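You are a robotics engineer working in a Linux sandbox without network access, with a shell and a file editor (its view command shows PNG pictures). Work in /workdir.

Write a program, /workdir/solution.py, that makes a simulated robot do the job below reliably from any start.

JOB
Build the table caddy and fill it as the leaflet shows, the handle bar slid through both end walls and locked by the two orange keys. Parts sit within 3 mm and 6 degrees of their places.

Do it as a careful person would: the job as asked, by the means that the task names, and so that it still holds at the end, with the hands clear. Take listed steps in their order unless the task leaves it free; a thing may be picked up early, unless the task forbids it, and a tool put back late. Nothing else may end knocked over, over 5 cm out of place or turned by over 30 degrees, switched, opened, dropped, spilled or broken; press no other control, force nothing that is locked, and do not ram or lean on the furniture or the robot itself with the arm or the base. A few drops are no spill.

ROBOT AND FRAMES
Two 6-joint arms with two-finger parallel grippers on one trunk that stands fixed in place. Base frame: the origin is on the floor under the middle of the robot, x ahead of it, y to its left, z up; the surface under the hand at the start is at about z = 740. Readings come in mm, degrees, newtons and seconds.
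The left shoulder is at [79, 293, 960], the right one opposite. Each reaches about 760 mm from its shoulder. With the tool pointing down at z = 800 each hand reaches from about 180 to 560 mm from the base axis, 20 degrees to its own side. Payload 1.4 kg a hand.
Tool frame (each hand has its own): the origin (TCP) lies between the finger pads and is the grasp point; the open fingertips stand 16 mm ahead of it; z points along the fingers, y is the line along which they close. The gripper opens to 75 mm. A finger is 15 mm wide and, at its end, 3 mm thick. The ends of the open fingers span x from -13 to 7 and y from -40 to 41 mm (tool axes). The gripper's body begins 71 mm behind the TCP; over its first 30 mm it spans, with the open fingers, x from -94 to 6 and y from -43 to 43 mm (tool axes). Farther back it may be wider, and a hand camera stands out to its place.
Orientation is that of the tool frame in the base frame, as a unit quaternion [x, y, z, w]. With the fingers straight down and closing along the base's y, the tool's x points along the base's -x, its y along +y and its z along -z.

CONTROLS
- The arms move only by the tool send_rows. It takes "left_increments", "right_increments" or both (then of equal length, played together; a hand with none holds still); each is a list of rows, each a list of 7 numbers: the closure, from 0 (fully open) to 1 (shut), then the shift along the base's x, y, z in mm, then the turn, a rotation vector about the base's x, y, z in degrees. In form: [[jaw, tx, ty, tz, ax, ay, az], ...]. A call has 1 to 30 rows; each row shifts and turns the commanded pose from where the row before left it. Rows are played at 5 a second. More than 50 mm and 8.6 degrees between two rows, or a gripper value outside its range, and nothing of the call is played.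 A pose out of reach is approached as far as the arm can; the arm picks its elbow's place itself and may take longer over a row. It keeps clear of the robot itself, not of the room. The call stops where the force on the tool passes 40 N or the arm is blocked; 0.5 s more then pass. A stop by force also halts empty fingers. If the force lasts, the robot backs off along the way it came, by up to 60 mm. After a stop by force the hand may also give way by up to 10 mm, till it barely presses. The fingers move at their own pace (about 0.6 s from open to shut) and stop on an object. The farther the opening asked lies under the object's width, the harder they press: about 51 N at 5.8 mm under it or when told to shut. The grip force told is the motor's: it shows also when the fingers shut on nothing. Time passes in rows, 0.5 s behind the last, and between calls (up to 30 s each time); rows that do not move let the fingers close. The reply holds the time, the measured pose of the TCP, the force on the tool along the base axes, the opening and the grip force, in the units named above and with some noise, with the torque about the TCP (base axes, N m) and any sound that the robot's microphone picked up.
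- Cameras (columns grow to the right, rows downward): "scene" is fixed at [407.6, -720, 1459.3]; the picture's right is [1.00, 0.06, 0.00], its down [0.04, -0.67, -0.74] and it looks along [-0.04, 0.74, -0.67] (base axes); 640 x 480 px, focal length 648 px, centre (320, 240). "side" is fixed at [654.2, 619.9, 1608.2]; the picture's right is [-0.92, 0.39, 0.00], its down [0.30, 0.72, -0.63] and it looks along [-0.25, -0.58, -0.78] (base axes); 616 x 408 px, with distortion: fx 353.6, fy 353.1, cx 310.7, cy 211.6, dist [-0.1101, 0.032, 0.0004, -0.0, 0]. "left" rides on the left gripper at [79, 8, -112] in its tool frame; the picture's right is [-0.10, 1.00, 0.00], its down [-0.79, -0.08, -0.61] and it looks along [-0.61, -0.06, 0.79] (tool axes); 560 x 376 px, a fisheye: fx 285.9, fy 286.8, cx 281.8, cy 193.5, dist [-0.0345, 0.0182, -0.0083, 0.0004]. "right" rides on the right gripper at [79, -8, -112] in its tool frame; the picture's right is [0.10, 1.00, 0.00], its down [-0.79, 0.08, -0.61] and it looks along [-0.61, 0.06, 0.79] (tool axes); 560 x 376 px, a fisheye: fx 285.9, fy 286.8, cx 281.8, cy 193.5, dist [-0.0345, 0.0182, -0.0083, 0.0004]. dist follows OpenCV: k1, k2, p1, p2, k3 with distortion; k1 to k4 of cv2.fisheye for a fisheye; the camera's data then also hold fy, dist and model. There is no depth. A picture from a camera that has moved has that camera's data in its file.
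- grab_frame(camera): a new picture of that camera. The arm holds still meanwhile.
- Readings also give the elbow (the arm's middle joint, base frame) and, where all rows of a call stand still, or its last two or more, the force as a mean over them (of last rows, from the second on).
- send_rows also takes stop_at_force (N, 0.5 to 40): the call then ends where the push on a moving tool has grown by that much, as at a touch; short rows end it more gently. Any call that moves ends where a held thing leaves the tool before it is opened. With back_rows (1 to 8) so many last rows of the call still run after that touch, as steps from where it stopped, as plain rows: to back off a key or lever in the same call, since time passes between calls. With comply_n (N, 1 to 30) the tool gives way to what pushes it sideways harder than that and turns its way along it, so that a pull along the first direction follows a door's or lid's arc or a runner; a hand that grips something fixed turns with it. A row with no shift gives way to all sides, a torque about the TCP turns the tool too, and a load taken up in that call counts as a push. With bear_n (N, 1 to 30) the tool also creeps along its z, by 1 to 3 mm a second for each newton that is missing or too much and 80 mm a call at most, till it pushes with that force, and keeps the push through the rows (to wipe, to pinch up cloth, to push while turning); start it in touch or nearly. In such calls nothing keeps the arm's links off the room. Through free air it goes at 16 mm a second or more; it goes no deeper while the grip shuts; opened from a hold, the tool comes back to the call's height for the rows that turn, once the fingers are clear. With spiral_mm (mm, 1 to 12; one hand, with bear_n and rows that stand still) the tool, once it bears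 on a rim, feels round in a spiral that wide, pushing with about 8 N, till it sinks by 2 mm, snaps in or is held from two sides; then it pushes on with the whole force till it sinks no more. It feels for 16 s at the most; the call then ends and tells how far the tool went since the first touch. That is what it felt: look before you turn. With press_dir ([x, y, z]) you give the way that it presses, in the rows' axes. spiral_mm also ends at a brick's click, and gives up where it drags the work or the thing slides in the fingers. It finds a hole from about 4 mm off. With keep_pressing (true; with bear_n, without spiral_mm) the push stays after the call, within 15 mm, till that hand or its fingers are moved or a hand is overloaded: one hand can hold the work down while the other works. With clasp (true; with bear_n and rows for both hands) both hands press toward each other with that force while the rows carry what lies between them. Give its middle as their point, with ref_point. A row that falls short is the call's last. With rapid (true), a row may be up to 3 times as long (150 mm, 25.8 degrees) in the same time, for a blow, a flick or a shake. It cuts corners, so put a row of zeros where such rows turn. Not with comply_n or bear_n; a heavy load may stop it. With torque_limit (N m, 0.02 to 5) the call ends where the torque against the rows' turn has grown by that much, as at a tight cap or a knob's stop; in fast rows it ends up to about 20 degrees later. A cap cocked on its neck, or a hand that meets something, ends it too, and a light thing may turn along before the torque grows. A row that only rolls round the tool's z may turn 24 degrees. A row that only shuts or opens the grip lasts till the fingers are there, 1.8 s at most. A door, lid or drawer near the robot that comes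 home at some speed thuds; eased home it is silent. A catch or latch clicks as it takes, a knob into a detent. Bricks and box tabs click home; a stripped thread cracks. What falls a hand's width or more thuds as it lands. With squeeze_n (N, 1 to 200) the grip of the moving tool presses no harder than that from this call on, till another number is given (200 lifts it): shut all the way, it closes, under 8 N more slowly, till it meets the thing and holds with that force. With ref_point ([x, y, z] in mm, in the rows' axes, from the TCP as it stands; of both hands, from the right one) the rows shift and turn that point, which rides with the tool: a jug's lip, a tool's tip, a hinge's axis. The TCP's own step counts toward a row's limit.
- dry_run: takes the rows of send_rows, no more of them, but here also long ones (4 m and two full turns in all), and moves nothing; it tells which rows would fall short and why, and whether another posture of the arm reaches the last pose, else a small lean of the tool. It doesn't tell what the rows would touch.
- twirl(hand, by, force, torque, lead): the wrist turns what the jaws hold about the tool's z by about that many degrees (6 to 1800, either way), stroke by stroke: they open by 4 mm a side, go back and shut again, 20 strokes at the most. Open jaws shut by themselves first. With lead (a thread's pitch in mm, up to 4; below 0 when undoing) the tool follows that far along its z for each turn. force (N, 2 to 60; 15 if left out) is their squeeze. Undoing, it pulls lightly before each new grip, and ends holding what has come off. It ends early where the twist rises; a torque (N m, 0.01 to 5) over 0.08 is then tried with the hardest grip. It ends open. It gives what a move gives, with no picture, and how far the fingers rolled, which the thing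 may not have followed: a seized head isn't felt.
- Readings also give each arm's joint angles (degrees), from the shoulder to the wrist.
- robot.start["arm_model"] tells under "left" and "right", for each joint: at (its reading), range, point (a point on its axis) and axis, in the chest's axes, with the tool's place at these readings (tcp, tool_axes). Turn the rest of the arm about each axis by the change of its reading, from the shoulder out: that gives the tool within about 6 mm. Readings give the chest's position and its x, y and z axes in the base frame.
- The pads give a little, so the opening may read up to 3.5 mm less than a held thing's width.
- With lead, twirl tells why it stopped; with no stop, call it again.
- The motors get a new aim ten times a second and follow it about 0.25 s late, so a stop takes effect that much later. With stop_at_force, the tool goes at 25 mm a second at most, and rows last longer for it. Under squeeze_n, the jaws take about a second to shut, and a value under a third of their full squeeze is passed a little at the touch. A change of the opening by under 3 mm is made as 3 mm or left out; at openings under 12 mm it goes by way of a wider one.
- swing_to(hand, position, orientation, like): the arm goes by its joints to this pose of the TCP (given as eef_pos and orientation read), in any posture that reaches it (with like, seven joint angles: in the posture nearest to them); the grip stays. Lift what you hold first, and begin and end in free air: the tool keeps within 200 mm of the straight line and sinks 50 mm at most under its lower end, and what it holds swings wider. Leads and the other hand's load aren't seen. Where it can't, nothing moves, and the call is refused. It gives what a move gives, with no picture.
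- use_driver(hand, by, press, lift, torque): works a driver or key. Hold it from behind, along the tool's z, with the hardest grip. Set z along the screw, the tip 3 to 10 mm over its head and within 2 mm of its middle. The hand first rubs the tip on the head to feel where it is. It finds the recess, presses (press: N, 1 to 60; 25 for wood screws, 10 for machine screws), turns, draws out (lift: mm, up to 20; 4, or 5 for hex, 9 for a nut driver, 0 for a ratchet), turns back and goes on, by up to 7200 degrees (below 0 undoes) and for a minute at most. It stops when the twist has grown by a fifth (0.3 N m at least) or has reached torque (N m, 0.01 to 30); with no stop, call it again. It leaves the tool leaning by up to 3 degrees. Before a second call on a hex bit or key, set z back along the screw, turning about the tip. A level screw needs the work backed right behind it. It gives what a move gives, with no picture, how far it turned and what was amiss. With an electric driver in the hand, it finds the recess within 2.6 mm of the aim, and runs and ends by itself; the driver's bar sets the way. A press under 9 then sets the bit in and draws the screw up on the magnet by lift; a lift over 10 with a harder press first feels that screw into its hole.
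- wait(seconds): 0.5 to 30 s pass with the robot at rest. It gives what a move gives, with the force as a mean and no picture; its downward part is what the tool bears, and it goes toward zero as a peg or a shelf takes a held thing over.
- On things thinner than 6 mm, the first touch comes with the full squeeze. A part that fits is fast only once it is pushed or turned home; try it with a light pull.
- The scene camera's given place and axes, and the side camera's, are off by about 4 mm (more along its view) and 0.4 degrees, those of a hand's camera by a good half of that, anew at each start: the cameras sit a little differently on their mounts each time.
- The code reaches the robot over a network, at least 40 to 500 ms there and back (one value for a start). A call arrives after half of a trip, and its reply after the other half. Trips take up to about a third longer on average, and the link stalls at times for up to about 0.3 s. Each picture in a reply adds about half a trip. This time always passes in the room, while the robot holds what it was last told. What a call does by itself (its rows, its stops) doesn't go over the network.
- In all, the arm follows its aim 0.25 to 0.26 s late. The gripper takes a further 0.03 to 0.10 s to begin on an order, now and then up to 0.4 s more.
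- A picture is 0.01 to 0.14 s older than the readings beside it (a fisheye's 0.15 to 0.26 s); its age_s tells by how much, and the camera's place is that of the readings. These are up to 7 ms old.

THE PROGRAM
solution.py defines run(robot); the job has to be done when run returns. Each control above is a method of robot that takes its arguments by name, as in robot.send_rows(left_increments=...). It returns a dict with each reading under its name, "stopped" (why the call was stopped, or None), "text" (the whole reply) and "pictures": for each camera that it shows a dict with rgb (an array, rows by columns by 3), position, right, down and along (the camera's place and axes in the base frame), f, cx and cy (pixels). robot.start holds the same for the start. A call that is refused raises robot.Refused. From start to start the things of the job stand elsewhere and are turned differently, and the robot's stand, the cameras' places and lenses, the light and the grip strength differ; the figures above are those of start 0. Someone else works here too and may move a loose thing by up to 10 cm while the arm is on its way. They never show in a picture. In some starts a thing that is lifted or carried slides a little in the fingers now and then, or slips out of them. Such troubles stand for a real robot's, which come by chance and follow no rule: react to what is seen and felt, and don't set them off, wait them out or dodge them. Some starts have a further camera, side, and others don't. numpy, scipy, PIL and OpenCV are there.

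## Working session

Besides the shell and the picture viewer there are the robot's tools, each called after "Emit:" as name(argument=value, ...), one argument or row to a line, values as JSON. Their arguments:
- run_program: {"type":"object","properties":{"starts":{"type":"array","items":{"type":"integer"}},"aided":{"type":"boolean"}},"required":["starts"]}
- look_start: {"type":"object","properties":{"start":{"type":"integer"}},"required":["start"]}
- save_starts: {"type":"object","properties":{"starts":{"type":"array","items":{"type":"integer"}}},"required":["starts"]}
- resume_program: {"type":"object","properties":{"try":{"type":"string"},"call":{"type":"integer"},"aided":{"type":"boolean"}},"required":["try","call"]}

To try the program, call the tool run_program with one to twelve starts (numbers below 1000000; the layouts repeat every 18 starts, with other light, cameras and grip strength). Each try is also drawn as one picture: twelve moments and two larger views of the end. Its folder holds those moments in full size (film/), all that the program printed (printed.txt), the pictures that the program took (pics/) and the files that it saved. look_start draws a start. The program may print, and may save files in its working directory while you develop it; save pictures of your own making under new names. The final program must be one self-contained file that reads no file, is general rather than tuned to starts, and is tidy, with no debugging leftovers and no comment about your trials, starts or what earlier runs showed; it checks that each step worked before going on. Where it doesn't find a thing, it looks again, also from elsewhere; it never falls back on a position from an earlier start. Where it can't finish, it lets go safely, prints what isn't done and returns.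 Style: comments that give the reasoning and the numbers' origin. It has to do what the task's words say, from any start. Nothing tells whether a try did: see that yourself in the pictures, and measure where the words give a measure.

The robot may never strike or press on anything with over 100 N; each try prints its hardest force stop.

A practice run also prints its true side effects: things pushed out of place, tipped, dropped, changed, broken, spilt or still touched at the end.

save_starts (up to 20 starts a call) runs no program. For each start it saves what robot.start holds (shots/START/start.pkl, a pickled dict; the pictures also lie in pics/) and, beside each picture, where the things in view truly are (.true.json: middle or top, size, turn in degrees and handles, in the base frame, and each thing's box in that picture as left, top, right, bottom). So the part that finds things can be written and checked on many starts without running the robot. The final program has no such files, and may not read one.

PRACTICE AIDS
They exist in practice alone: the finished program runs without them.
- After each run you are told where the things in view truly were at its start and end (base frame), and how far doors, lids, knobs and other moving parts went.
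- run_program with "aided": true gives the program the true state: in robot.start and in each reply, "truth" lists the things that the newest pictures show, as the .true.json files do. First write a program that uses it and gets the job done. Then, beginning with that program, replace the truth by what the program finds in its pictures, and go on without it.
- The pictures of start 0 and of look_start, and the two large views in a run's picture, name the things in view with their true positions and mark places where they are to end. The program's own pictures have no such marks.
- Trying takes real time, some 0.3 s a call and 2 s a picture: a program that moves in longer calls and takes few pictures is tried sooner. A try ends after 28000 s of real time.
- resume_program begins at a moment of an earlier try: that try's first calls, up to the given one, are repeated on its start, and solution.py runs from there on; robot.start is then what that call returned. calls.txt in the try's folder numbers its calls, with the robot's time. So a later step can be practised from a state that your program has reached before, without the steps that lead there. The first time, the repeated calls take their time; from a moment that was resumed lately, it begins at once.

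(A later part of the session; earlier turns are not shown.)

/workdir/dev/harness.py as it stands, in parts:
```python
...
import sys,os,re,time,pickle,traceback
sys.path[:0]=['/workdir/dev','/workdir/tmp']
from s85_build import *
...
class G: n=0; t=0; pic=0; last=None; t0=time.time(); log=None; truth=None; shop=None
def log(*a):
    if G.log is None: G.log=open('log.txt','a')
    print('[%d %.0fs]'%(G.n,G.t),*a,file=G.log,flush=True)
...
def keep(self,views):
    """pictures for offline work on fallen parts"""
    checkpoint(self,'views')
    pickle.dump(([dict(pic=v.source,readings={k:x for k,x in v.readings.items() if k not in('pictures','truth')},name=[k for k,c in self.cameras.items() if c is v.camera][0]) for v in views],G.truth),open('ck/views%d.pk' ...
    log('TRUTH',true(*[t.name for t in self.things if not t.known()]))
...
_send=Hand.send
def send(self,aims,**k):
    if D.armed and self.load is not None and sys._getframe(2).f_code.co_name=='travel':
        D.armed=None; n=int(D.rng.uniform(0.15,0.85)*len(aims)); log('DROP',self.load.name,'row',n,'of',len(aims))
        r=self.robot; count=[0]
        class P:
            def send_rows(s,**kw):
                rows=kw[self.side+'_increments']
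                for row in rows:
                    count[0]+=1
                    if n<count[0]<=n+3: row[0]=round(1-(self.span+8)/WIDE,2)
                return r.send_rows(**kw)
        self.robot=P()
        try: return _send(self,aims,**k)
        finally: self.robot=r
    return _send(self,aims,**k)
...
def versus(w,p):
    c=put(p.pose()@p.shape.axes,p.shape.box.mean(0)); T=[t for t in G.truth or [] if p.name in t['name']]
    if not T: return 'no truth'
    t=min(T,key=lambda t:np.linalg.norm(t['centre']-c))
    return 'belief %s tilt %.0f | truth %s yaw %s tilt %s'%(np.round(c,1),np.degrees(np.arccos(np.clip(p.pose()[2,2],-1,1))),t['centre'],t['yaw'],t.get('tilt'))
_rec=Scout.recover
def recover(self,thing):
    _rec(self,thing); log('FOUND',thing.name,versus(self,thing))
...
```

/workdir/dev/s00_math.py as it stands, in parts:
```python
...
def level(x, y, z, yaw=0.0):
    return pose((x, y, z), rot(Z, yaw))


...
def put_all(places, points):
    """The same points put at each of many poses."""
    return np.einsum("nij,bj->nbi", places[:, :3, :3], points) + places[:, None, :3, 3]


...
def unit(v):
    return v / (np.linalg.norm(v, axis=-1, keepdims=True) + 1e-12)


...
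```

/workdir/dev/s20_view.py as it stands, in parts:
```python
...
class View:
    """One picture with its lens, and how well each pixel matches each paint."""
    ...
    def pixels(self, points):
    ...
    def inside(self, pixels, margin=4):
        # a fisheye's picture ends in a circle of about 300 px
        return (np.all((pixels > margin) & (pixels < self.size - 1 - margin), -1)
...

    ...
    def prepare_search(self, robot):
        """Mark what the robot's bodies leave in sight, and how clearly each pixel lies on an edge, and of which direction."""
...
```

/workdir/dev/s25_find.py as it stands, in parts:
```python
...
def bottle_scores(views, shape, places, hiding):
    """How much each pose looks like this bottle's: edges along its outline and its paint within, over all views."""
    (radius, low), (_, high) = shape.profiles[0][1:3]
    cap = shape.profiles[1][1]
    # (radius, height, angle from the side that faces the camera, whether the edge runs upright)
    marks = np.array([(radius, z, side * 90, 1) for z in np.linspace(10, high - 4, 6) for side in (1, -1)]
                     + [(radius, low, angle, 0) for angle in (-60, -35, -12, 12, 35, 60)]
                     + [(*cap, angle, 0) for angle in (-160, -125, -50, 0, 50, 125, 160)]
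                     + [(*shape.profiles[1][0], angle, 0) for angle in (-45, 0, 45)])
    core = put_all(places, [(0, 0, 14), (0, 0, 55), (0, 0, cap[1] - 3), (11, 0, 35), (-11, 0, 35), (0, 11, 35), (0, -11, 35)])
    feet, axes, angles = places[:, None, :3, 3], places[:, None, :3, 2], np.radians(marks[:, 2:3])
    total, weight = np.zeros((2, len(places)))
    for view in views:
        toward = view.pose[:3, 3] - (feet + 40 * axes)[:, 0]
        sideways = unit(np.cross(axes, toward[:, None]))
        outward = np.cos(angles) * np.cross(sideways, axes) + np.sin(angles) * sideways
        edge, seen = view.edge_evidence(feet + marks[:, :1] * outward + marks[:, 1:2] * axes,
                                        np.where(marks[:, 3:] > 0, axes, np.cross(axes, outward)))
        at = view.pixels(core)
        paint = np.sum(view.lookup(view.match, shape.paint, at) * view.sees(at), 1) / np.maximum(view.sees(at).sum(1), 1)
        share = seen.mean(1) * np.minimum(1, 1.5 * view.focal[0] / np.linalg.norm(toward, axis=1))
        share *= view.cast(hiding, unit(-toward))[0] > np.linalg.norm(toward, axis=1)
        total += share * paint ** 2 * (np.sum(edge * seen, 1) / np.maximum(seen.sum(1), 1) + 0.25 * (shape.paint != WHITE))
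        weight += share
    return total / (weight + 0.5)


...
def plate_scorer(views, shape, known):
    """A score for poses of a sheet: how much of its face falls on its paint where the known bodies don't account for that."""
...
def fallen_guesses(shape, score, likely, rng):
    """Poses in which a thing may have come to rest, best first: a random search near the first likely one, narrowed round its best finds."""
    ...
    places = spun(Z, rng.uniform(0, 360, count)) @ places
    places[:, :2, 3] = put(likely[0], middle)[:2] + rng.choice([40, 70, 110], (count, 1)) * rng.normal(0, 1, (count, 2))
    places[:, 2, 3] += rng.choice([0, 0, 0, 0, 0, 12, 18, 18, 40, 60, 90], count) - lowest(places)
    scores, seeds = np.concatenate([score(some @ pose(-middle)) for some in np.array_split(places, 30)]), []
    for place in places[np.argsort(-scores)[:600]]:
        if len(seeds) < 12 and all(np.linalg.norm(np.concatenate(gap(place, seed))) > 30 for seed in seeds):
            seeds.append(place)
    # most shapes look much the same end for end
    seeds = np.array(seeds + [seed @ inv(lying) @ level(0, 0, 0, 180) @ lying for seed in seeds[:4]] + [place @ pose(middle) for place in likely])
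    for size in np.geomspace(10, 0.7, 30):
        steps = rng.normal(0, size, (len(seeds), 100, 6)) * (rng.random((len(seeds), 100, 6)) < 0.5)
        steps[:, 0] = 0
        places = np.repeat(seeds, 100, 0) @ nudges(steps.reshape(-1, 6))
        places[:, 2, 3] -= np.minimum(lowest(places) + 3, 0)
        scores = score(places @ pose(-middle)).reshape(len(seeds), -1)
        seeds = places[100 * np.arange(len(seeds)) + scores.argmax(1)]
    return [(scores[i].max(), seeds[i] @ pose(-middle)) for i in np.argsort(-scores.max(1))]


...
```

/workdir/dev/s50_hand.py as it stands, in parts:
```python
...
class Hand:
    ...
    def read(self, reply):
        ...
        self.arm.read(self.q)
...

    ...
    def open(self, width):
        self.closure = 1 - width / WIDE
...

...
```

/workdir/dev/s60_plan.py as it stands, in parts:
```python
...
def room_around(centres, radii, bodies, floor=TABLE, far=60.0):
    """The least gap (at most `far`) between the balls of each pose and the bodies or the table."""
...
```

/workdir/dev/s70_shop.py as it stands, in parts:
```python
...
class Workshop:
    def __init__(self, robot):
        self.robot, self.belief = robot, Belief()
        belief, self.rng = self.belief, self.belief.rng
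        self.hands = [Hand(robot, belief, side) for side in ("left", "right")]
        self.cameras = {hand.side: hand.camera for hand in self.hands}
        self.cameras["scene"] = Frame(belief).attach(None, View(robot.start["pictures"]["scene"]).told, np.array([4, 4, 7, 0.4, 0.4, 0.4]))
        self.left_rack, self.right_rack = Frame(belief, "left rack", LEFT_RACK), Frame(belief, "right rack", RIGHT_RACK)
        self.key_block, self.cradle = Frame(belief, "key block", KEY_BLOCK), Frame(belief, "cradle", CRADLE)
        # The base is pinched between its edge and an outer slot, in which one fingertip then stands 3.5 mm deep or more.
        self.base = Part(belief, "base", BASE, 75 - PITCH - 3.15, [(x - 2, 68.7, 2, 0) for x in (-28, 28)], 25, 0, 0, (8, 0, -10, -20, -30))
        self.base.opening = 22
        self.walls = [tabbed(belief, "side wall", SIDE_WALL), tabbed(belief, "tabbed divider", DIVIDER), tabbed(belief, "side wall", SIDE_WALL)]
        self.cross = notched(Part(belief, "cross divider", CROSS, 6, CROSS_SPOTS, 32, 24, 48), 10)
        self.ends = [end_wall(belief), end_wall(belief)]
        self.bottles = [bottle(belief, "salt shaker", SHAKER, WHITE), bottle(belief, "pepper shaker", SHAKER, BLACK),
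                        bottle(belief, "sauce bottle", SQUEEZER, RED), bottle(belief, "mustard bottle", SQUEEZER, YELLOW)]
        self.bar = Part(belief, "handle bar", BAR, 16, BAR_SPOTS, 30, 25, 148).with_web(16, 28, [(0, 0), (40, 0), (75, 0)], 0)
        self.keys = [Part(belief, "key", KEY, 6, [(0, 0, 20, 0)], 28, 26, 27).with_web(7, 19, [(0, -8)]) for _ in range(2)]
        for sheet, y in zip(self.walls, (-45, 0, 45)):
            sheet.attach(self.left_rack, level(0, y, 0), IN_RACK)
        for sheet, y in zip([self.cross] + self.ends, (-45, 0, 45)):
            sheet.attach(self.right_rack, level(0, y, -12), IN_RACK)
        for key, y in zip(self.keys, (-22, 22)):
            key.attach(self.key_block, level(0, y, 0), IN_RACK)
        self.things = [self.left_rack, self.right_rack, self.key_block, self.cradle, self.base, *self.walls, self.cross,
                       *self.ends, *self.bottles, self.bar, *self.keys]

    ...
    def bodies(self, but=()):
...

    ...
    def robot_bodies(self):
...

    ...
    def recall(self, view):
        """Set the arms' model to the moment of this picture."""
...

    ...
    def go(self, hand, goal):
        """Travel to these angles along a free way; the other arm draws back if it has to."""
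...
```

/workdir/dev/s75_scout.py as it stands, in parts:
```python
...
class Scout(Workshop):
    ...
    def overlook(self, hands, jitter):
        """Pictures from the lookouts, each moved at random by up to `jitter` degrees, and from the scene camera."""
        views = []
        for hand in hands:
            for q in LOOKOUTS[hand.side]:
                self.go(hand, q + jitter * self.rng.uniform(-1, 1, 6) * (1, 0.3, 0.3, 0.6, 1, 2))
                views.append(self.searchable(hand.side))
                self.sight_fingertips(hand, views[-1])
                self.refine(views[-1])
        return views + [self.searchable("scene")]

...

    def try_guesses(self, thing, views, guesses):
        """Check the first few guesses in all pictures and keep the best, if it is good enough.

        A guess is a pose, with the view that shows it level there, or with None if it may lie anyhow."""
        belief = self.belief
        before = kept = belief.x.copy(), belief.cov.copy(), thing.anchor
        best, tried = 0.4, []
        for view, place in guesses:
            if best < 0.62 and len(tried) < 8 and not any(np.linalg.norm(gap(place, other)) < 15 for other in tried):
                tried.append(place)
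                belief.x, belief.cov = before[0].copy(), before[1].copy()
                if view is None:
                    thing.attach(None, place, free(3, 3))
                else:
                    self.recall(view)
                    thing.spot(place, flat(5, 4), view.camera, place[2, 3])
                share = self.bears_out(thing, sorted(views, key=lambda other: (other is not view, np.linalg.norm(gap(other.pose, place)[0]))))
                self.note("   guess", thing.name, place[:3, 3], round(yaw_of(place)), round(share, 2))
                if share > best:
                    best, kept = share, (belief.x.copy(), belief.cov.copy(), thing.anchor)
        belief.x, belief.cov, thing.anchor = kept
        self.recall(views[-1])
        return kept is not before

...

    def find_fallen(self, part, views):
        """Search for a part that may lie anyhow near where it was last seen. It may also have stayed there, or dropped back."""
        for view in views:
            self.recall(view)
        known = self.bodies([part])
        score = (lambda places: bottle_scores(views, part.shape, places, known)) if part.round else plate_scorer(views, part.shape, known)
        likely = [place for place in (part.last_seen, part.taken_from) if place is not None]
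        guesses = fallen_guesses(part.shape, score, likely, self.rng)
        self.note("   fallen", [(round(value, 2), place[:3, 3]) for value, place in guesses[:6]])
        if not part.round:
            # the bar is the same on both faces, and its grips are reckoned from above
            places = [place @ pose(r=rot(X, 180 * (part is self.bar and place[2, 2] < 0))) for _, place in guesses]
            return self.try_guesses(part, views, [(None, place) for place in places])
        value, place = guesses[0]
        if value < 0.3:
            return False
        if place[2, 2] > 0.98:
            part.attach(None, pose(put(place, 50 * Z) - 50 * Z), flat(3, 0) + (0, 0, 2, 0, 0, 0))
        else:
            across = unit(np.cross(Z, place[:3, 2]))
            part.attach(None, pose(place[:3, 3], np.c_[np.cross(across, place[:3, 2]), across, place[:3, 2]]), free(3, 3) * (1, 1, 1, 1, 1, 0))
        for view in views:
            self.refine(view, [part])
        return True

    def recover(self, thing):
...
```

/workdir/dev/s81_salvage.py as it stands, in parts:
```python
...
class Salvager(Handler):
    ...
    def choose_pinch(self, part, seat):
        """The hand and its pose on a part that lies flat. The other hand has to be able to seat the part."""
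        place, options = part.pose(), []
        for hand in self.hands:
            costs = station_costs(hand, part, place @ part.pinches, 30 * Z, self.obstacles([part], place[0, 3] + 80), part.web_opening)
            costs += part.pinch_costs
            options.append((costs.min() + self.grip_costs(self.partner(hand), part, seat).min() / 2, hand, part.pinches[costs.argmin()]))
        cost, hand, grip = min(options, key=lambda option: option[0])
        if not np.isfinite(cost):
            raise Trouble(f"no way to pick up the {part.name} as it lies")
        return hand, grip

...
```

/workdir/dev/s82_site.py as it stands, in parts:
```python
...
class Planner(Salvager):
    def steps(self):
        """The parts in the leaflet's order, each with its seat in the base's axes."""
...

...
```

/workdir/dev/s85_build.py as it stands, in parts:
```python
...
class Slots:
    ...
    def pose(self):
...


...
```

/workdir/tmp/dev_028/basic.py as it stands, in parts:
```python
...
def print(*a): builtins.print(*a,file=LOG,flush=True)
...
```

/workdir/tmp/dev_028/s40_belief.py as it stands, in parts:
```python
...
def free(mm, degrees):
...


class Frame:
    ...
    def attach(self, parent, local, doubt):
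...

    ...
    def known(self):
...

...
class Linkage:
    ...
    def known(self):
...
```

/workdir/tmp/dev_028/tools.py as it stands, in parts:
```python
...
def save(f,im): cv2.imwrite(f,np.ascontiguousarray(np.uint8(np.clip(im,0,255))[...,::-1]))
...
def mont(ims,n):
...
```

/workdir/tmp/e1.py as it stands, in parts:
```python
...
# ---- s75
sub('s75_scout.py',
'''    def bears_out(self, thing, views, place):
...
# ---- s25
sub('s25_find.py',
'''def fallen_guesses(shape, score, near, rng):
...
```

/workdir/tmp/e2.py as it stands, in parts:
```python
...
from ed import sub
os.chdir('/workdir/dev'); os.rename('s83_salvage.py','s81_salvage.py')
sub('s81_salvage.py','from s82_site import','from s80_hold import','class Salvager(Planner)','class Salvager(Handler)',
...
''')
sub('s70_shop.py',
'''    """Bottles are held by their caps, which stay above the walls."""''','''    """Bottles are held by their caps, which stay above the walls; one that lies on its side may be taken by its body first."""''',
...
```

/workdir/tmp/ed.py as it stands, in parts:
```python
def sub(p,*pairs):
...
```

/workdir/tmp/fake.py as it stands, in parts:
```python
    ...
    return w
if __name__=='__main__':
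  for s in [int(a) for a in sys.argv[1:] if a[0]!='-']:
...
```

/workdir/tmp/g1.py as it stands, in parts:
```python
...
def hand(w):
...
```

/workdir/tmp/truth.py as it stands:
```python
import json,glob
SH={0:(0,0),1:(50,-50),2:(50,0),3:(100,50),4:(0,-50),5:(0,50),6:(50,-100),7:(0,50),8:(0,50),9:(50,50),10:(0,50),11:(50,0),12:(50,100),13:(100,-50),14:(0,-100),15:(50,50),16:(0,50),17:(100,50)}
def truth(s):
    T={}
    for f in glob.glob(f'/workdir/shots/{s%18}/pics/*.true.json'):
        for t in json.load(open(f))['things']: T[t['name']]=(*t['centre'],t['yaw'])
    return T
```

```bash
cd /workdir; cat > tmp/fl.py <<'EOF'
"""offline test of find_fallen"""
import sys,glob; sys.path[:0]=['/workdir/dev','/workdir/tmp']
from harness import *
import harness as H
H.log=lambda *a: (print('     ',*a) if '-v' in sys.argv else 0)
def load(f):
    w,n=pickle.load(open(f.replace('views',''),'rb')); V,T=pickle.load(open(f,'rb')); G.truth=T; views=[]
    for d in V:
        v=View(d['pic']); v.readings,v.camera=d['readings'],w.cameras[d['name']]; w.recall(v); v.prepare_search(w.robot_bodies()); views.append(v)
    return w,views
def lost(w,f):
    n=int(re.search(r'views(\d+)',f)[1]); L=open(os.path.dirname(f)+'/../log.txt').read()
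    name=[m[2] for m in re.finditer(r'\[(\d+) \d+s\] TROUBLE the (.*) slipped',L) if int(m[1])<=n][-1]
    c=[p for p,_ in w.steps() if p.name==name and p.last_seen is not None]
    c=[p for p in c if not p.known()] or c
    return c[-1]
def true_of(w,p):
    others=[put(q.pose()@q.shape.axes,q.shape.box.mean(0)) for q in w.things if q.name==p.name and q is not p and q.known()]
    T=[t for t in G.truth if p.name in t['name'] and all(np.linalg.norm(t['centre']-o)>20 for o in others)]
    return T[0] if T else None
if __name__=='__main__':
    for f in [a for a in sys.argv[1:] if a[0]!='-']:
        w,views=load(f); p=lost(w,f); t=true_of(w,p); p.parent=p.anchor=None
        if t is None or t['centre'][2]<700: continue
        rng=np.random.default_rng(1)
        if '-real' not in sys.argv: p.last_seen=pose(np.r_[t['centre'][:2]+rng.normal(0,45,2),900])
        t0=time.time(); ok=w.find_fallen(p,views)
        print(f[5:].replace('/ck/views',' '),p.name,versus(w,p) if ok else ('NOT FOUND',t['centre']),'%.0fs'%(time.time()-t0),flush=True)
EOF
export OMP_NUM_THREADS=1; (python tmp/fl.py runs/031_start2[01]/ck/views* > tmp/f1.txt 2>&1 &) ; python tmp/fl.py runs/031_start2[23]/ck/views*; sleep 10; cat tmp/f1.txt
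```

```text
031_start22 161.pk tabbed divider belief [365.7 -81.6 757.2] tilt 89 | truth [374.0, -84.0, 758.0] yaw 137.0 tilt 90 11s
031_start22 195.pk key belief [ 371.2 -140.9  742.2] tilt 89 | truth [378.0, -143.0, 743.0] yaw 53.0 tilt 90 10s
031_start22 234.pk end wall belief [ 462.5 -202.3  815.1] tilt 0 | truth [470.0, -205.0, 815.0] yaw -90.0 tilt 0 15s
031_start22 58.pk pepper shaker belief [368.2 301.  758.3] tilt 88 | truth [379.0, 305.0, 761.0] yaw -9.0 tilt 90 11s
031_start22 98.pk tabbed divider belief [371.5  99.4 752. ] tilt 81 | truth [380.0, 97.0, 752.0] yaw -32.0 tilt 82 10s
031_start23 134.pk mustard bottle belief [376.2 220.4 761.7] tilt 90 | truth [375.0, 222.0, 761.0] yaw 3.0 tilt 90 11s
031_start23 200.pk side wall belief [508.5 229.6 761.1] tilt 89 | truth [507.0, 232.0, 761.0] yaw -97.0 tilt 90 11s
031_start23 220.pk side wall belief [508.2 229.5 761.1] tilt 89 | truth [507.0, 232.0, 761.0] yaw -97.0 tilt 90 11s
031_start23 283.pk side wall belief [334.3 -97.4 752.9] tilt 73 | truth [334.0, -97.0, 754.0] yaw 160.0 tilt 73 11s
031_start23 55.pk handle bar belief [369.5 -96.1 774.2] tilt 22 | truth [368.0, -95.0, 775.0] yaw 162.0 tilt 22 9s
031_start23 98.pk handle bar belief [ 305.9 -186.   742. ] tilt 2 | truth [308.0, -185.0, 743.0] yaw 179.0 tilt 0 10s
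031_start20 119.pk side wall belief [ 310.  -113.6  745.4] tilt 91 | truth [306.0, -111.0, 745.0] yaw -52.0 tilt 91 11s
031_start20 155.pk key ('NOT FOUND', [422.0, -240.0, 764.0]) 10s
031_start20 209.pk salt shaker belief [385.7 262.4 760.6] tilt 89 | truth [382.0, 265.0, 761.0] yaw -120.0 tilt 90 12s
031_start20 233.pk salt shaker belief [352.6 264.6 788.6] tilt 23 | truth [382.0, 265.0, 761.0] yaw -120.0 tilt 90 11s
031_start20 56.pk side wall belief [403.9 160.1 749.9] tilt 85 | truth [401.0, 162.0, 750.0] yaw -101.0 tilt 86 10s
031_start21 121.pk end wall belief [ 374.4 -248.2  744.2] tilt 90 | truth [378.0, -241.0, 743.0] yaw -154.0 tilt 90 10s
031_start21 156.pk sauce bottle belief [567.4 308.8 825.1] tilt 82 | truth [593.0, 311.0, 824.0] yaw 78.0 tilt 97 11s
031_start21 211.pk cross divider belief [479.2 -94.6 742.9] tilt 91 | truth [482.0, -89.0, 743.0] yaw -91.0 tilt 90 10s
031_start21 273.pk cross divider belief [397.6 262.6 741.5] tilt 90 | truth [402.0, 269.0, 743.0] yaw 138.0 tilt 90 9s
031_start21 58.pk end wall belief [442.1  34.5 759.1] tilt 92 | truth [449.0, 42.0, 759.0] yaw -141.0 tilt 92 12s
```

```bash
cd /workdir; cat > tmp/fv.py <<'EOF'
import sys; sys.path[:0]=['/workdir/dev','/workdir/tmp']
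from fl import *
ims=[]
for f in sys.argv[1:]:
    w,views=load(f); p=lost(w,f); t=true_of(w,p); row=[]
    for v in views:
        at=v.pixels(np.array(t['centre'],float))
        if v.inside(at,10): 
            d=np.linalg.norm(v.pose[:3,3]-t['centre']); r=75*v.focal[0]/d
            M=np.array([[r/100,0,at[0]-r],[0,r/100,at[1]-r]]); row.append(cv2.warpAffine(np.uint8(255*(v.raw/255)**.8),M,(200,200),flags=cv2.WARP_INVERSE_MAP|cv2.INTER_CUBIC))
    ims+=(row+[np.zeros((200,200,3),np.uint8)]*7)[:7]
TL.save('tmp/o.png',TL.mont(ims,7))
EOF
python tmp/fv.py runs/031_start20/ck/views{155,209,233}.pk runs/031_start21/ck/views156.pk runs/031_start22/ck/views{58,195}.pk
```

```text
(no output)
```

View /workdir/tmp/o.png

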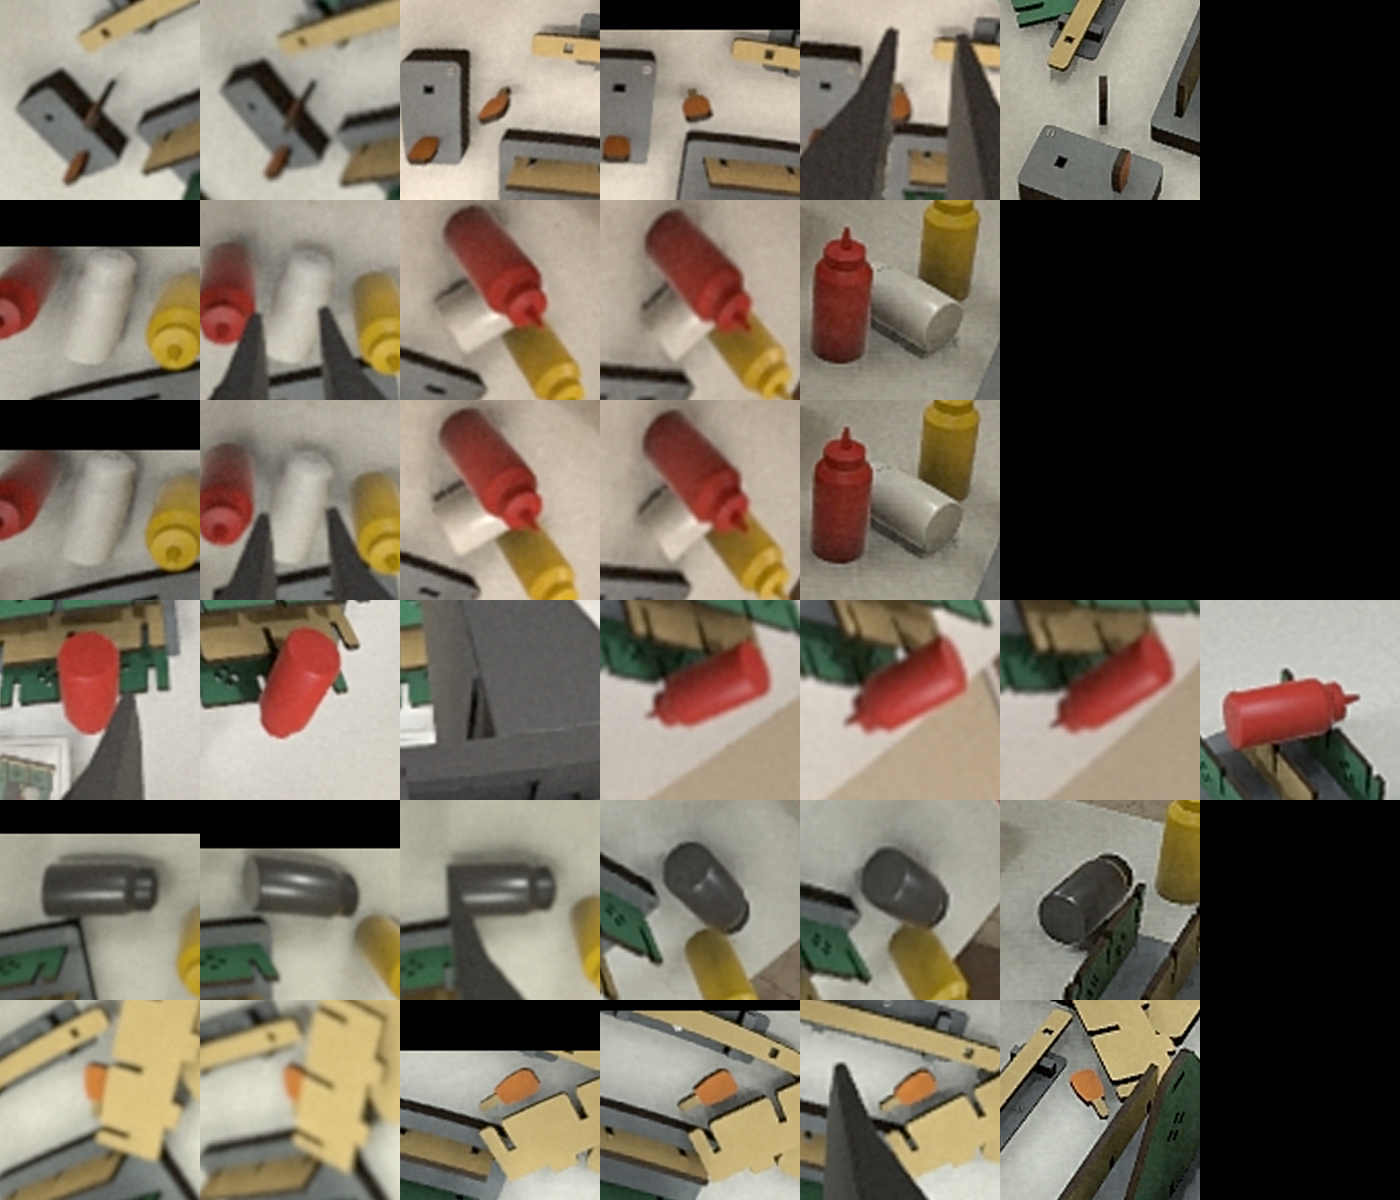

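```bash
cd /workdir; cat > tmp/e3.py <<'EOF'
import sys,os; sys.path.insert(0,'/workdir/tmp')
from ed import sub
sub('s25_find.py',
'''        outward = np.cos(angles) * np.cross(sideways, axes) + np.sin(angles) * sideways
''','''        front = np.cross(sideways, axes) * np.sign(np.sum(axes * toward[:, None], 2, keepdims=True))   # seen from its foot, the far rim is the outline
        outward = np.cos(angles) * front + np.sin(angles) * sideways
''',
'''    seeds = np.array(seeds + [seed @ inv(lying) @ level(0, 0, 0, 180) @ lying for seed in seeds[:4]] + [place @ pose(middle) for place in likely])
''','''    seeds = np.array(seeds + [seed @ inv(lying) @ level(x, 0, 0, 180) @ lying for seed in seeds[:3] for x in (0, -20)]
                     + [place @ pose(middle) for place in likely])
''',
'''    return [(scores[i].max(), seeds[i] @ pose(-middle)) for i in np.argsort(-scores.max(1))]''',
'''    scores = scores.max(1)
    return [seeds[i] @ pose(-middle) for i in np.argsort(-scores) if scores[i] > max(0.6 * scores.max(), 0.1)]''')
s=open('/workdir/dev/s75_scout.py').read()
a,b=s.index('    def find_fallen'),s.index('    def recover')
s=s[:a]+'''    def find_fallen(self, part, views):
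        """Search for a part that may lie anyhow near where it was last seen. It may also have stayed there, or dropped back."""
        for view in views:
            self.recall(view)
        known, middle = self.bodies([part]), put(part.shape.axes, part.shape.box.mean(0))
        looks = (lambda places: bottle_scores(views, part.shape, places, known)) if part.round else plate_scorer(views, part.shape, known)

        def score(places):
            middles = put_all(places, [middle])
            return looks(places) * (middles[:, 0, 0] > self.front) * (room_around(middles, np.zeros(1), known, far=20) > 15 * part.round - 3)

        guesses = fallen_guesses(part.shape, score, [place for place in (part.last_seen, part.taken_from) if place is not None], self.rng)
        if not self.try_guesses(part, views, [(None, place) for place in guesses], 0.1 if part.shape.paint == WHITE else 0.35):
            return False
        place = part.pose()
        if part is self.bar and place[2, 2] < 0:   # it is the same on both faces, and its grips are reckoned from above
            part.attach(None, place @ pose(r=rot(X, 180)), free(1, 1))
        elif part.round and place[2, 2] > 0.98:
            part.attach(None, pose(put(place, 60 * Z) - 60 * Z), np.array([2, 2, 1, 0, 0, 0]))
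        elif part.round:
            across = unit(np.cross(Z, place[:3, 2]))
            part.attach(None, pose(place[:3, 3], np.c_[np.cross(across, place[:3, 2]), across, place[:3, 2]]), free(1.5, 1.5))
        return True

'''+s[b:]
open('/workdir/dev/s75_scout.py','w').write(s)
sub('s75_scout.py','def try_guesses(self, thing, views, guesses):','def try_guesses(self, thing, views, guesses, best=0.4):',
'''keep the best, if it is good enough.''','''keep the best, if a share above `best` of its edges is found.''',
'''        best, tried = 0.4, []
''','''        tried = []
''',
'''            if best < 0.62 and len(tried) < 8 and not any(np.linalg.norm(gap(place, other)) < 15 for other in tried):
''','''            fresh = not any(np.linalg.norm(gap(place, other)) < 15 for other in tried)
            if fresh and len(tried) < 8 and (best < 0.62 or view is None):
''',
'''                self.go(hand, q + jitter * self.rng.uniform(-1, 1, 6) * (1, 0.3, 0.3, 0.6, 1, 2))
''','''                q = q + jitter * self.rng.uniform(-1, 1, 6) * (1, 0.3, 0.3, 0.6, 1, 2)
                self.go(hand, np.clip(q, *(hand.chain.limits + (3, -3)).T))
''')
sub('s70_shop.py','[(0, -8)])','[(0, -10)])')
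sub('s81_salvage.py','''            costs += part.pinch_costs
''','''            costs += part.pinch_costs + self.rng.random(len(costs))   # so that a second try isn't just the same
''')
sub('harness.py','''        try: return _send(self,aims,**k)
        finally: self.robot=r''','''        try: return _send(self,aims[:n+2],**k)
        finally: self.robot=r''')
EOF
python tmp/e3.py; export OMP_NUM_THREADS=1; (python tmp/fl.py runs/031_start2[01]/ck/views* > tmp/f1.txt 2>&1 &) ; python tmp/fl.py runs/031_start2[23]/ck/views*; sleep 25; cat tmp/f1.txt
```

```text
031_start22 161.pk tabbed divider belief [367.6 -83.2 757.8] tilt 89 | truth [374.0, -84.0, 758.0] yaw 137.0 tilt 90 11s
031_start22 195.pk key belief [ 371.  -140.8  742.3] tilt 89 | truth [378.0, -143.0, 743.0] yaw 53.0 tilt 90 11s
031_start22 234.pk end wall belief [589.2 201.6 765. ] tilt 103 | truth [598.0, 200.0, 765.0] yaw 7.0 tilt 103 11s
031_start22 58.pk pepper shaker belief [370.2 307.8 760.4] tilt 89 | truth [379.0, 305.0, 761.0] yaw -9.0 tilt 90 11s
031_start22 98.pk tabbed divider belief [371.5  99.4 752. ] tilt 81 | truth [380.0, 97.0, 752.0] yaw -32.0 tilt 82 10s
031_start23 134.pk mustard bottle belief [376.4 220.3 761.7] tilt 90 | truth [375.0, 222.0, 761.0] yaw 3.0 tilt 90 12s
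031_start23 200.pk side wall belief [508.4 229.5 761.2] tilt 89 | truth [507.0, 232.0, 761.0] yaw -97.0 tilt 90 12s
031_start23 220.pk side wall belief [507.9 230.3 761.1] tilt 90 | truth [507.0, 232.0, 761.0] yaw -97.0 tilt 90 13s
031_start23 283.pk side wall belief [334.2 -97.4 752.9] tilt 73 | truth [334.0, -97.0, 754.0] yaw 160.0 tilt 73 11s
031_start23 55.pk handle bar belief [371.7 -96.9 774.6] tilt 22 | truth [368.0, -95.0, 775.0] yaw 162.0 tilt 22 12s
031_start23 98.pk handle bar belief [ 306. -186.  742.] tilt 2 | truth [308.0, -185.0, 743.0] yaw 179.0 tilt 0 11s
031_start20 119.pk side wall belief [ 310.  -113.6  745.4] tilt 90 | truth [306.0, -111.0, 745.0] yaw -52.0 tilt 91 11s
031_start20 155.pk key ('NOT FOUND', [422.0, -240.0, 764.0]) 9s
031_start20 209.pk salt shaker belief [385.5 262.1 760.8] tilt 90 | truth [382.0, 265.0, 761.0] yaw -120.0 tilt 90 13s
031_start20 233.pk salt shaker belief [385.6 261.2 761.1] tilt 91 | truth [382.0, 265.0, 761.0] yaw -120.0 tilt 90 12s
031_start20 56.pk side wall belief [404.1 159.7 750.1] tilt 85 | truth [401.0, 162.0, 750.0] yaw -101.0 tilt 86 10s
031_start21 121.pk end wall belief [ 374.3 -247.9  744.2] tilt 90 | truth [378.0, -241.0, 743.0] yaw -154.0 tilt 90 11s
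031_start21 156.pk sauce bottle belief [585.4 303.5 824.9] tilt 97 | truth [593.0, 311.0, 824.0] yaw 78.0 tilt 97 14s
031_start21 211.pk cross divider belief [478.4 -94.6 743.3] tilt 91 | truth [482.0, -89.0, 743.0] yaw -91.0 tilt 90 13s
031_start21 273.pk cross divider belief [397.6 262.5 741.6] tilt 90 | truth [402.0, 269.0, 743.0] yaw 138.0 tilt 90 11s
031_start21 58.pk end wall belief [442.1  34.9 759.3] tilt 92 | truth [449.0, 42.0, 759.0] yaw -141.0 tilt 92 13s
```

```bash
cd /workdir; sed -i 's/> 15 \* part.round - 3)/> 16 * part.round - 4)/' dev/s75_scout.py; cat > tmp/full.py <<'EOF'
import sys; sys.path.insert(0,'/workdir/dev')
from harness import *
@main
def run(robot):
    B.run(robot)
EOF
cp tmp/full.py solution.py
rm -rf tmp/dev_032; cp -r dev tmp/dev_032
```

```text
(no output)
```

Emit:
run_program(
  starts=[12,13,14,15,16,17],
  aided=true,
)

```text
start 12: the program did not end by itself; ended at 907 s after 527 calls; force stops 0; side effects: cd key0 is still touched; picture: runs/032_start12/film.png
truly, at the start (base frame, mm): caddy base middle [493.0, 153.0, 746.0], turned -16.0 degrees; side wall middle [475.0, 350.0, 778.0], turned -90.0 degrees; side wall middle [565.0, 350.0, 778.0], turned -90.0 degrees; tabbed divider middle [520.0, 350.0, 778.0], turned -90.0 degrees; cross divider middle [475.0, -55.0, 770.0], turned -90.0 degrees; end wall middle [520.0, -55.0, 815.0], turned -90.0 degrees; end wall middle [565.0, -55.0, 815.0], turned -90.0 degrees; handle bar middle [375.0, -30.0, 758.0], turned -90.0 degrees; orange key middle [413.0, -195.0, 770.0], turned -90.0 degrees; orange key middle [457.0, -195.0, 770.0], turned -90.0 degrees; salt shaker middle [632.0, 394.0, 780.0], turned 161.0 degrees; pepper shaker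 middle [428.0, 298.0, 780.0], turned -34.0 degrees; sauce bottle middle [346.0, 424.0, 791.0], turned -8.0 degrees; mustard bottle middle [325.0, 529.0, 791.0], turned 93.0 degrees
truly, at the end (base frame, mm): caddy base middle [353.0, 160.0, 746.0], turned 29.0 degrees; side wall middle [380.0, 111.0, 772.0], turned -151.0 degrees; side wall middle [326.0, 209.0, 772.0], turned 29.0 degrees; tabbed divider middle [353.0, 160.0, 772.0], turned -151.0 degrees; cross divider middle [353.0, 160.0, 776.0], turned -61.0 degrees; end wall middle [402.0, 187.0, 821.0], turned -61.0 degrees; end wall middle [304.0, 133.0, 821.0], turned -61.0 degrees; handle bar middle [358.0, 162.0, 877.0], turned 29.0 degrees; orange key middle [412.0, 192.0, 926.0], turned -61.0 degrees; orange key middle [457.0, -195.0, 770.0], turned -90.0 degrees; salt shaker middle [342.0, 123.0, 792.0], turned 41.0 degrees; pepper shaker middle [391.0, 149.0, 792.0], turned -50.0 degrees; sauce bottle middle [316.0, 170.0, 803.0], turned -86.0 degrees; mustard bottle middle [362.0, 196.0, 803.0], turned 60.0 degrees; red letter v middle [415.0, -440.0, 783.0], turned -90.0 degrees; leaflet middle [766.0, 77.0, 873.0], turned -97.0 degrees

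start 13: the program ran to its end; ended at 1420 s after 839 calls; force stops 4, the hardest at 40 N; side effects: none; picture: runs/032_start13/film.png
truly, at the start (base frame, mm): caddy base middle [450.0, 30.0, 746.0], turned 6.0 degrees; side wall middle [525.0, 200.0, 778.0], turned -90.0 degrees; side wall middle [615.0, 200.0, 778.0], turned -90.0 degrees; tabbed divider middle [570.0, 200.0, 778.0], turned -90.0 degrees; cross divider middle [525.0, -205.0, 770.0], turned -90.0 degrees; end wall middle [570.0, -205.0, 815.0], turned -90.0 degrees; end wall middle [615.0, -205.0, 815.0], turned -90.0 degrees; handle bar middle [425.0, -180.0, 758.0], turned -90.0 degrees; orange key middle [463.0, -345.0, 770.0], turned -90.0 degrees; orange key middle [507.0, -345.0, 770.0], turned -90.0 degrees; salt shaker middle [571.0, -22.0, 780.0], turned -178.0 degrees; pepper shaker middle [435.0, 237.0, 780.0], turned -85.0 degrees; sauce bottle middle [354.0, 351.0, 791.0], turned 100.0 degrees; mustard bottle middle [512.0, 343.0, 791.0], turned -125.0 degrees
truly, at the end (base frame, mm): caddy base middle [395.0, 18.0, 746.0], turned -74.0 degrees; side wall middle [341.0, 3.0, 772.0], turned -74.0 degrees; side wall middle [449.0, 34.0, 772.0], turned -74.0 degrees; tabbed divider middle [395.0, 18.0, 772.0], turned -74.0 degrees; cross divider middle [395.0, 18.0, 776.0], turned -164.0 degrees; end wall middle [379.0, 72.0, 821.0], turned -164.0 degrees; end wall middle [611.0, -204.0, 815.0], turned -90.0 degrees; handle bar middle [425.0, -180.0, 758.0], turned -90.0 degrees; orange key middle [463.0, -345.0, 770.0], turned -90.0 degrees; orange key middle [507.0, -345.0, 770.0], turned -90.0 degrees; salt shaker middle [429.0, -1.0, 792.0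], turned -164.0 degrees; pepper shaker middle [414.0, 53.0, 792.0], turned -130.0 degrees; sauce bottle middle [376.0, -18.0, 803.0], turned 101.0 degrees; mustard bottle middle [360.0, 37.0, 803.0], turned -155.0 degrees
Stopped: the end wall slipped out of the fingers. Not done: end wall, handle bar, key, key.

start 14: the program ran to its end; ended at 1175 s after 725 calls; force stops 0; side effects: none; picture: runs/032_start14/film.png
truly, at the start (base frame, mm): caddy base middle [297.0, 129.0, 746.0], turned -124.0 degrees; side wall middle [425.0, 150.0, 778.0], turned -90.0 degrees; side wall middle [515.0, 150.0, 778.0], turned -90.0 degrees; tabbed divider middle [470.0, 150.0, 778.0], turned -90.0 degrees; cross divider middle [425.0, -255.0, 770.0], turned -90.0 degrees; end wall middle [470.0, -255.0, 815.0], turned -90.0 degrees; end wall middle [515.0, -255.0, 815.0], turned -90.0 degrees; handle bar middle [325.0, -230.0, 758.0], turned -90.0 degrees; orange key middle [363.0, -395.0, 770.0], turned -90.0 degrees; orange key middle [407.0, -395.0, 770.0], turned -90.0 degrees; salt shaker middle [548.0, -85.0, 780.0], turned -11.0 degrees; pepper shaker middle [371.0, 352.0, 780.0], turned -83.0 degrees; sauce bottle middle [603.0, 307.0, 791.0], turned 140.0 degrees; mustard bottle middle [523.0, 331.0, 791.0], turned 29.0 degrees; red letter v middle [365.0, -640.0, 783.0], turned -90.0 degrees; red letter i middle [425.0, -640.0, 783.0], turned -90.0 degrees
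truly, at the end (base frame, mm): caddy base middle [298.0, -47.0, 746.0], turned 180.0 degrees; side wall middle [298.0, 9.0, 772.0], turned 0.0 degrees; side wall middle [298.0, -103.0, 772.0], turned 0.0 degrees; tabbed divider middle [298.0, -47.0, 772.0], turned 0.0 degrees; cross divider middle [298.0, -47.0, 776.0], turned -90.0 degrees; end wall middle [242.0, -47.0, 821.0], turned -90.0 degrees; end wall middle [354.0, -47.0, 821.0], turned -90.0 degrees; handle bar middle [298.0, -47.0, 877.0], turned 180.0 degrees; orange key middle [360.0, -47.0, 886.0], turned 90.0 degrees; orange key middle [235.0, -46.0, 886.0], turned 90.0 degrees; salt shaker middle [328.0, -19.0, 792.0], turned 20.0 degrees; pepper shaker middle [271.0, -19.0, 792.0], turned -98.0 degrees; sauce bottle middle [325.0, -75.0, 803.0], turned 65.0 degrees; mustard bottle middle [271.0, -76.0, 803.0], turned -106.0 degrees
The caddy is built and filled.

start 15: the program ran to its end; ended at 990 s after 612 calls; force stops 0; side effects: none; picture: runs/032_start15/film.png
truly, at the start (base frame, mm): caddy base middle [476.0, 126.0, 746.0], turned 90.0 degrees; side wall middle [475.0, 300.0, 778.0], turned -90.0 degrees; side wall middle [565.0, 300.0, 778.0], turned -90.0 degrees; tabbed divider middle [520.0, 300.0, 778.0], turned -90.0 degrees; cross divider middle [475.0, -105.0, 770.0], turned -90.0 degrees; end wall middle [520.0, -105.0, 815.0], turned -90.0 degrees; end wall middle [565.0, -105.0, 815.0], turned -90.0 degrees; handle bar middle [375.0, -80.0, 758.0], turned -90.0 degrees; orange key middle [413.0, -245.0, 770.0], turned -90.0 degrees; orange key middle [457.0, -245.0, 770.0], turned -90.0 degrees; salt shaker middle [627.0, 224.0, 780.0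], turned -158.0 degrees; pepper shaker middle [473.0, 430.0, 780.0], turned 121.0 degrees; sauce bottle middle [322.0, 206.0, 791.0], turned -138.0 degrees; mustard bottle middle [422.0, 512.0, 791.0], turned 60.0 degrees; red letter v middle [415.0, -490.0, 783.0], turned -90.0 degrees; red letter s middle [415.0, -550.0, 783.0], turned -90.0 degrees
truly, at the end (base frame, mm): caddy base middle [329.0, 86.0, 746.0], turned 30.0 degrees; side wall middle [357.0, 38.0, 772.0], turned -149.0 degrees; side wall middle [301.0, 134.0, 772.0], turned -149.0 degrees; tabbed divider middle [329.0, 86.0, 772.0], turned -149.0 degrees; cross divider middle [329.0, 86.0, 776.0], turned -60.0 degrees; end wall middle [281.0, 58.0, 821.0], turned -60.0 degrees; end wall middle [377.0, 115.0, 821.0], turned -60.0 degrees; handle bar middle [329.0, 86.0, 877.0], turned 31.0 degrees; orange key middle [383.0, 119.0, 886.0], turned -60.0 degrees; orange key middle [275.0, 53.0, 886.0], turned -59.0 degrees; salt shaker middle [340.0, 124.0, 792.0], turned 97.0 degrees; pepper shaker middle [292.0, 96.0, 792.0], turned 121.0 degrees; sauce bottle middle [367.0, 75.0, 803.0], turned 162.0 degrees; mustard bottle middle [320.0, 47.0, 803.0], turned -74.0 degrees; red letter v middle [415.0, -490.0, 783.0], turned -90.0 degrees; red letter i middle [475.0, -490.0, 783.0], turned -90.0 degrees
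The caddy is built and filled.

start 16: the program ran to its end; ended at 2011 s after 1612 calls; force stops 0; side effects: none; picture: runs/032_start16/film.png
truly, at the start (base frame, mm): caddy base middle [370.0, 70.0, 746.0], turned -174.0 degrees; side wall middle [425.0, 300.0, 778.0], turned -90.0 degrees; side wall middle [515.0, 300.0, 778.0], turned -90.0 degrees; tabbed divider middle [470.0, 300.0, 778.0], turned -90.0 degrees; cross divider middle [425.0, -105.0, 770.0], turned -90.0 degrees; end wall middle [470.0, -105.0, 815.0], turned -90.0 degrees; end wall middle [515.0, -105.0, 815.0], turned -90.0 degrees; handle bar middle [325.0, -80.0, 758.0], turned -90.0 degrees; orange key middle [363.0, -245.0, 770.0], turned -90.0 degrees; orange key middle [407.0, -245.0, 770.0], turned -90.0 degrees; salt shaker middle [248.0, -100.0, 780.0], turned -163.0 degrees; pepper shaker middle [246.0, 223.0, 780.0], turned 130.0 degrees; sauce bottle middle [351.0, 392.0, 791.0], turned 55.0 degrees; mustard bottle middle [500.0, 499.0, 791.0], turned 3.0 degrees; red letter v middle [365.0, -490.0, 783.0], turned -90.0 degrees; red letter i middle [425.0, -490.0, 783.0], turned -90.0 degrees
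truly, at the end (base frame, mm): caddy base middle [303.0, 104.0, 746.0], turned -175.0 degrees; side wall middle [299.0, 159.0, 772.0], turned -175.0 degrees; side wall middle [308.0, 48.0, 772.0], turned -175.0 degrees; tabbed divider middle [304.0, 104.0, 772.0], turned -175.0 degrees; cross divider middle [304.0, 104.0, 776.0], turned -85.0 degrees; end wall middle [249.0, 99.0, 821.0], turned -85.0 degrees; end wall middle [360.0, 108.0, 821.0], turned -85.0 degrees; handle bar middle [329.0, 106.0, 877.0], turned 5.0 degrees; orange key middle [504.0, 45.0, 764.0], turned 1.0 degrees; orange key middle [407.0, -245.0, 770.0], turned -90.0 degrees; salt shaker middle [329.0, 134.0, 792.0], turned -114.0 degrees; pepper shaker middle [273.0, 130.0, 792.0], turned -165.0 degrees; sauce bottle middle [332.0, 77.0, 803.0], turned -31.0 degrees; mustard bottle middle [277.0, 75.0, 803.0], turned -143.0 degrees; red letter v middle [365.0, -490.0, 783.0], turned -90.0 degrees; red letter i middle [425.0, -490.0, 783.0], turned -90.0 degrees
Stopped: the key doesn't go in. Not done: key, key.

start 17: the program ran to its end; ended at 1216 s after 678 calls; force stops 0; side effects: none; picture: runs/032_start17/film.png
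truly, at the start (base frame, mm): caddy base middle [442.0, 91.0, 746.0], turned 120.0 degrees; side wall middle [525.0, 300.0, 778.0], turned -90.0 degrees; side wall middle [615.0, 300.0, 778.0], turned -90.0 degrees; tabbed divider middle [570.0, 300.0, 778.0], turned -90.0 degrees; cross divider middle [525.0, -105.0, 770.0], turned -90.0 degrees; end wall middle [570.0, -105.0, 815.0], turned -90.0 degrees; end wall middle [615.0, -105.0, 815.0], turned -90.0 degrees; handle bar middle [425.0, -80.0, 758.0], turned -90.0 degrees; orange key middle [463.0, -245.0, 770.0], turned -90.0 degrees; orange key middle [507.0, -245.0, 770.0], turned -90.0 degrees; salt shaker middle [615.0, 116.0, 780.0], turned 86.0 degrees; pepper shaker middle [502.0, 500.0, 780.0], turned -168.0 degrees; sauce bottle middle [353.0, 328.0, 791.0], turned 92.0 degrees; mustard bottle middle [341.0, 414.0, 791.0], turned 169.0 degrees; red letter v middle [465.0, -490.0, 783.0], turned -90.0 degrees; red letter s middle [465.0, -550.0, 783.0], turned -90.0 degrees
truly, at the end (base frame, mm): caddy base middle [382.0, 96.0, 746.0], turned 120.0 degrees; side wall middle [334.0, 68.0, 772.0], turned 120.0 degrees; side wall middle [430.0, 125.0, 772.0], turned 120.0 degrees; tabbed divider middle [382.0, 96.0, 772.0], turned 120.0 degrees; cross divider middle [382.0, 96.0, 776.0], turned -150.0 degrees; end wall middle [410.0, 48.0, 821.0], turned -150.0 degrees; end wall middle [354.0, 145.0, 821.0], turned -150.0 degrees; handle bar middle [381.0, 96.0, 877.0], turned -60.0 degrees; orange key middle [413.0, 43.0, 886.0], turned 30.0 degrees; orange key middle [349.0, 151.0, 886.0], turned 31.0 degrees; salt shaker middle [343.0, 106.0, 792.0], turned -5.0 degrees; pepper shaker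 middle [371.0, 57.0, 792.0], turned 133.0 degrees; sauce bottle middle [392.0, 135.0, 803.0], turned -58.0 degrees; mustard bottle middle [420.0, 85.0, 803.0], turned 124.0 degrees; red letter v middle [465.0, -490.0, 783.0], turned -90.0 degrees
The caddy is built and filled.
```

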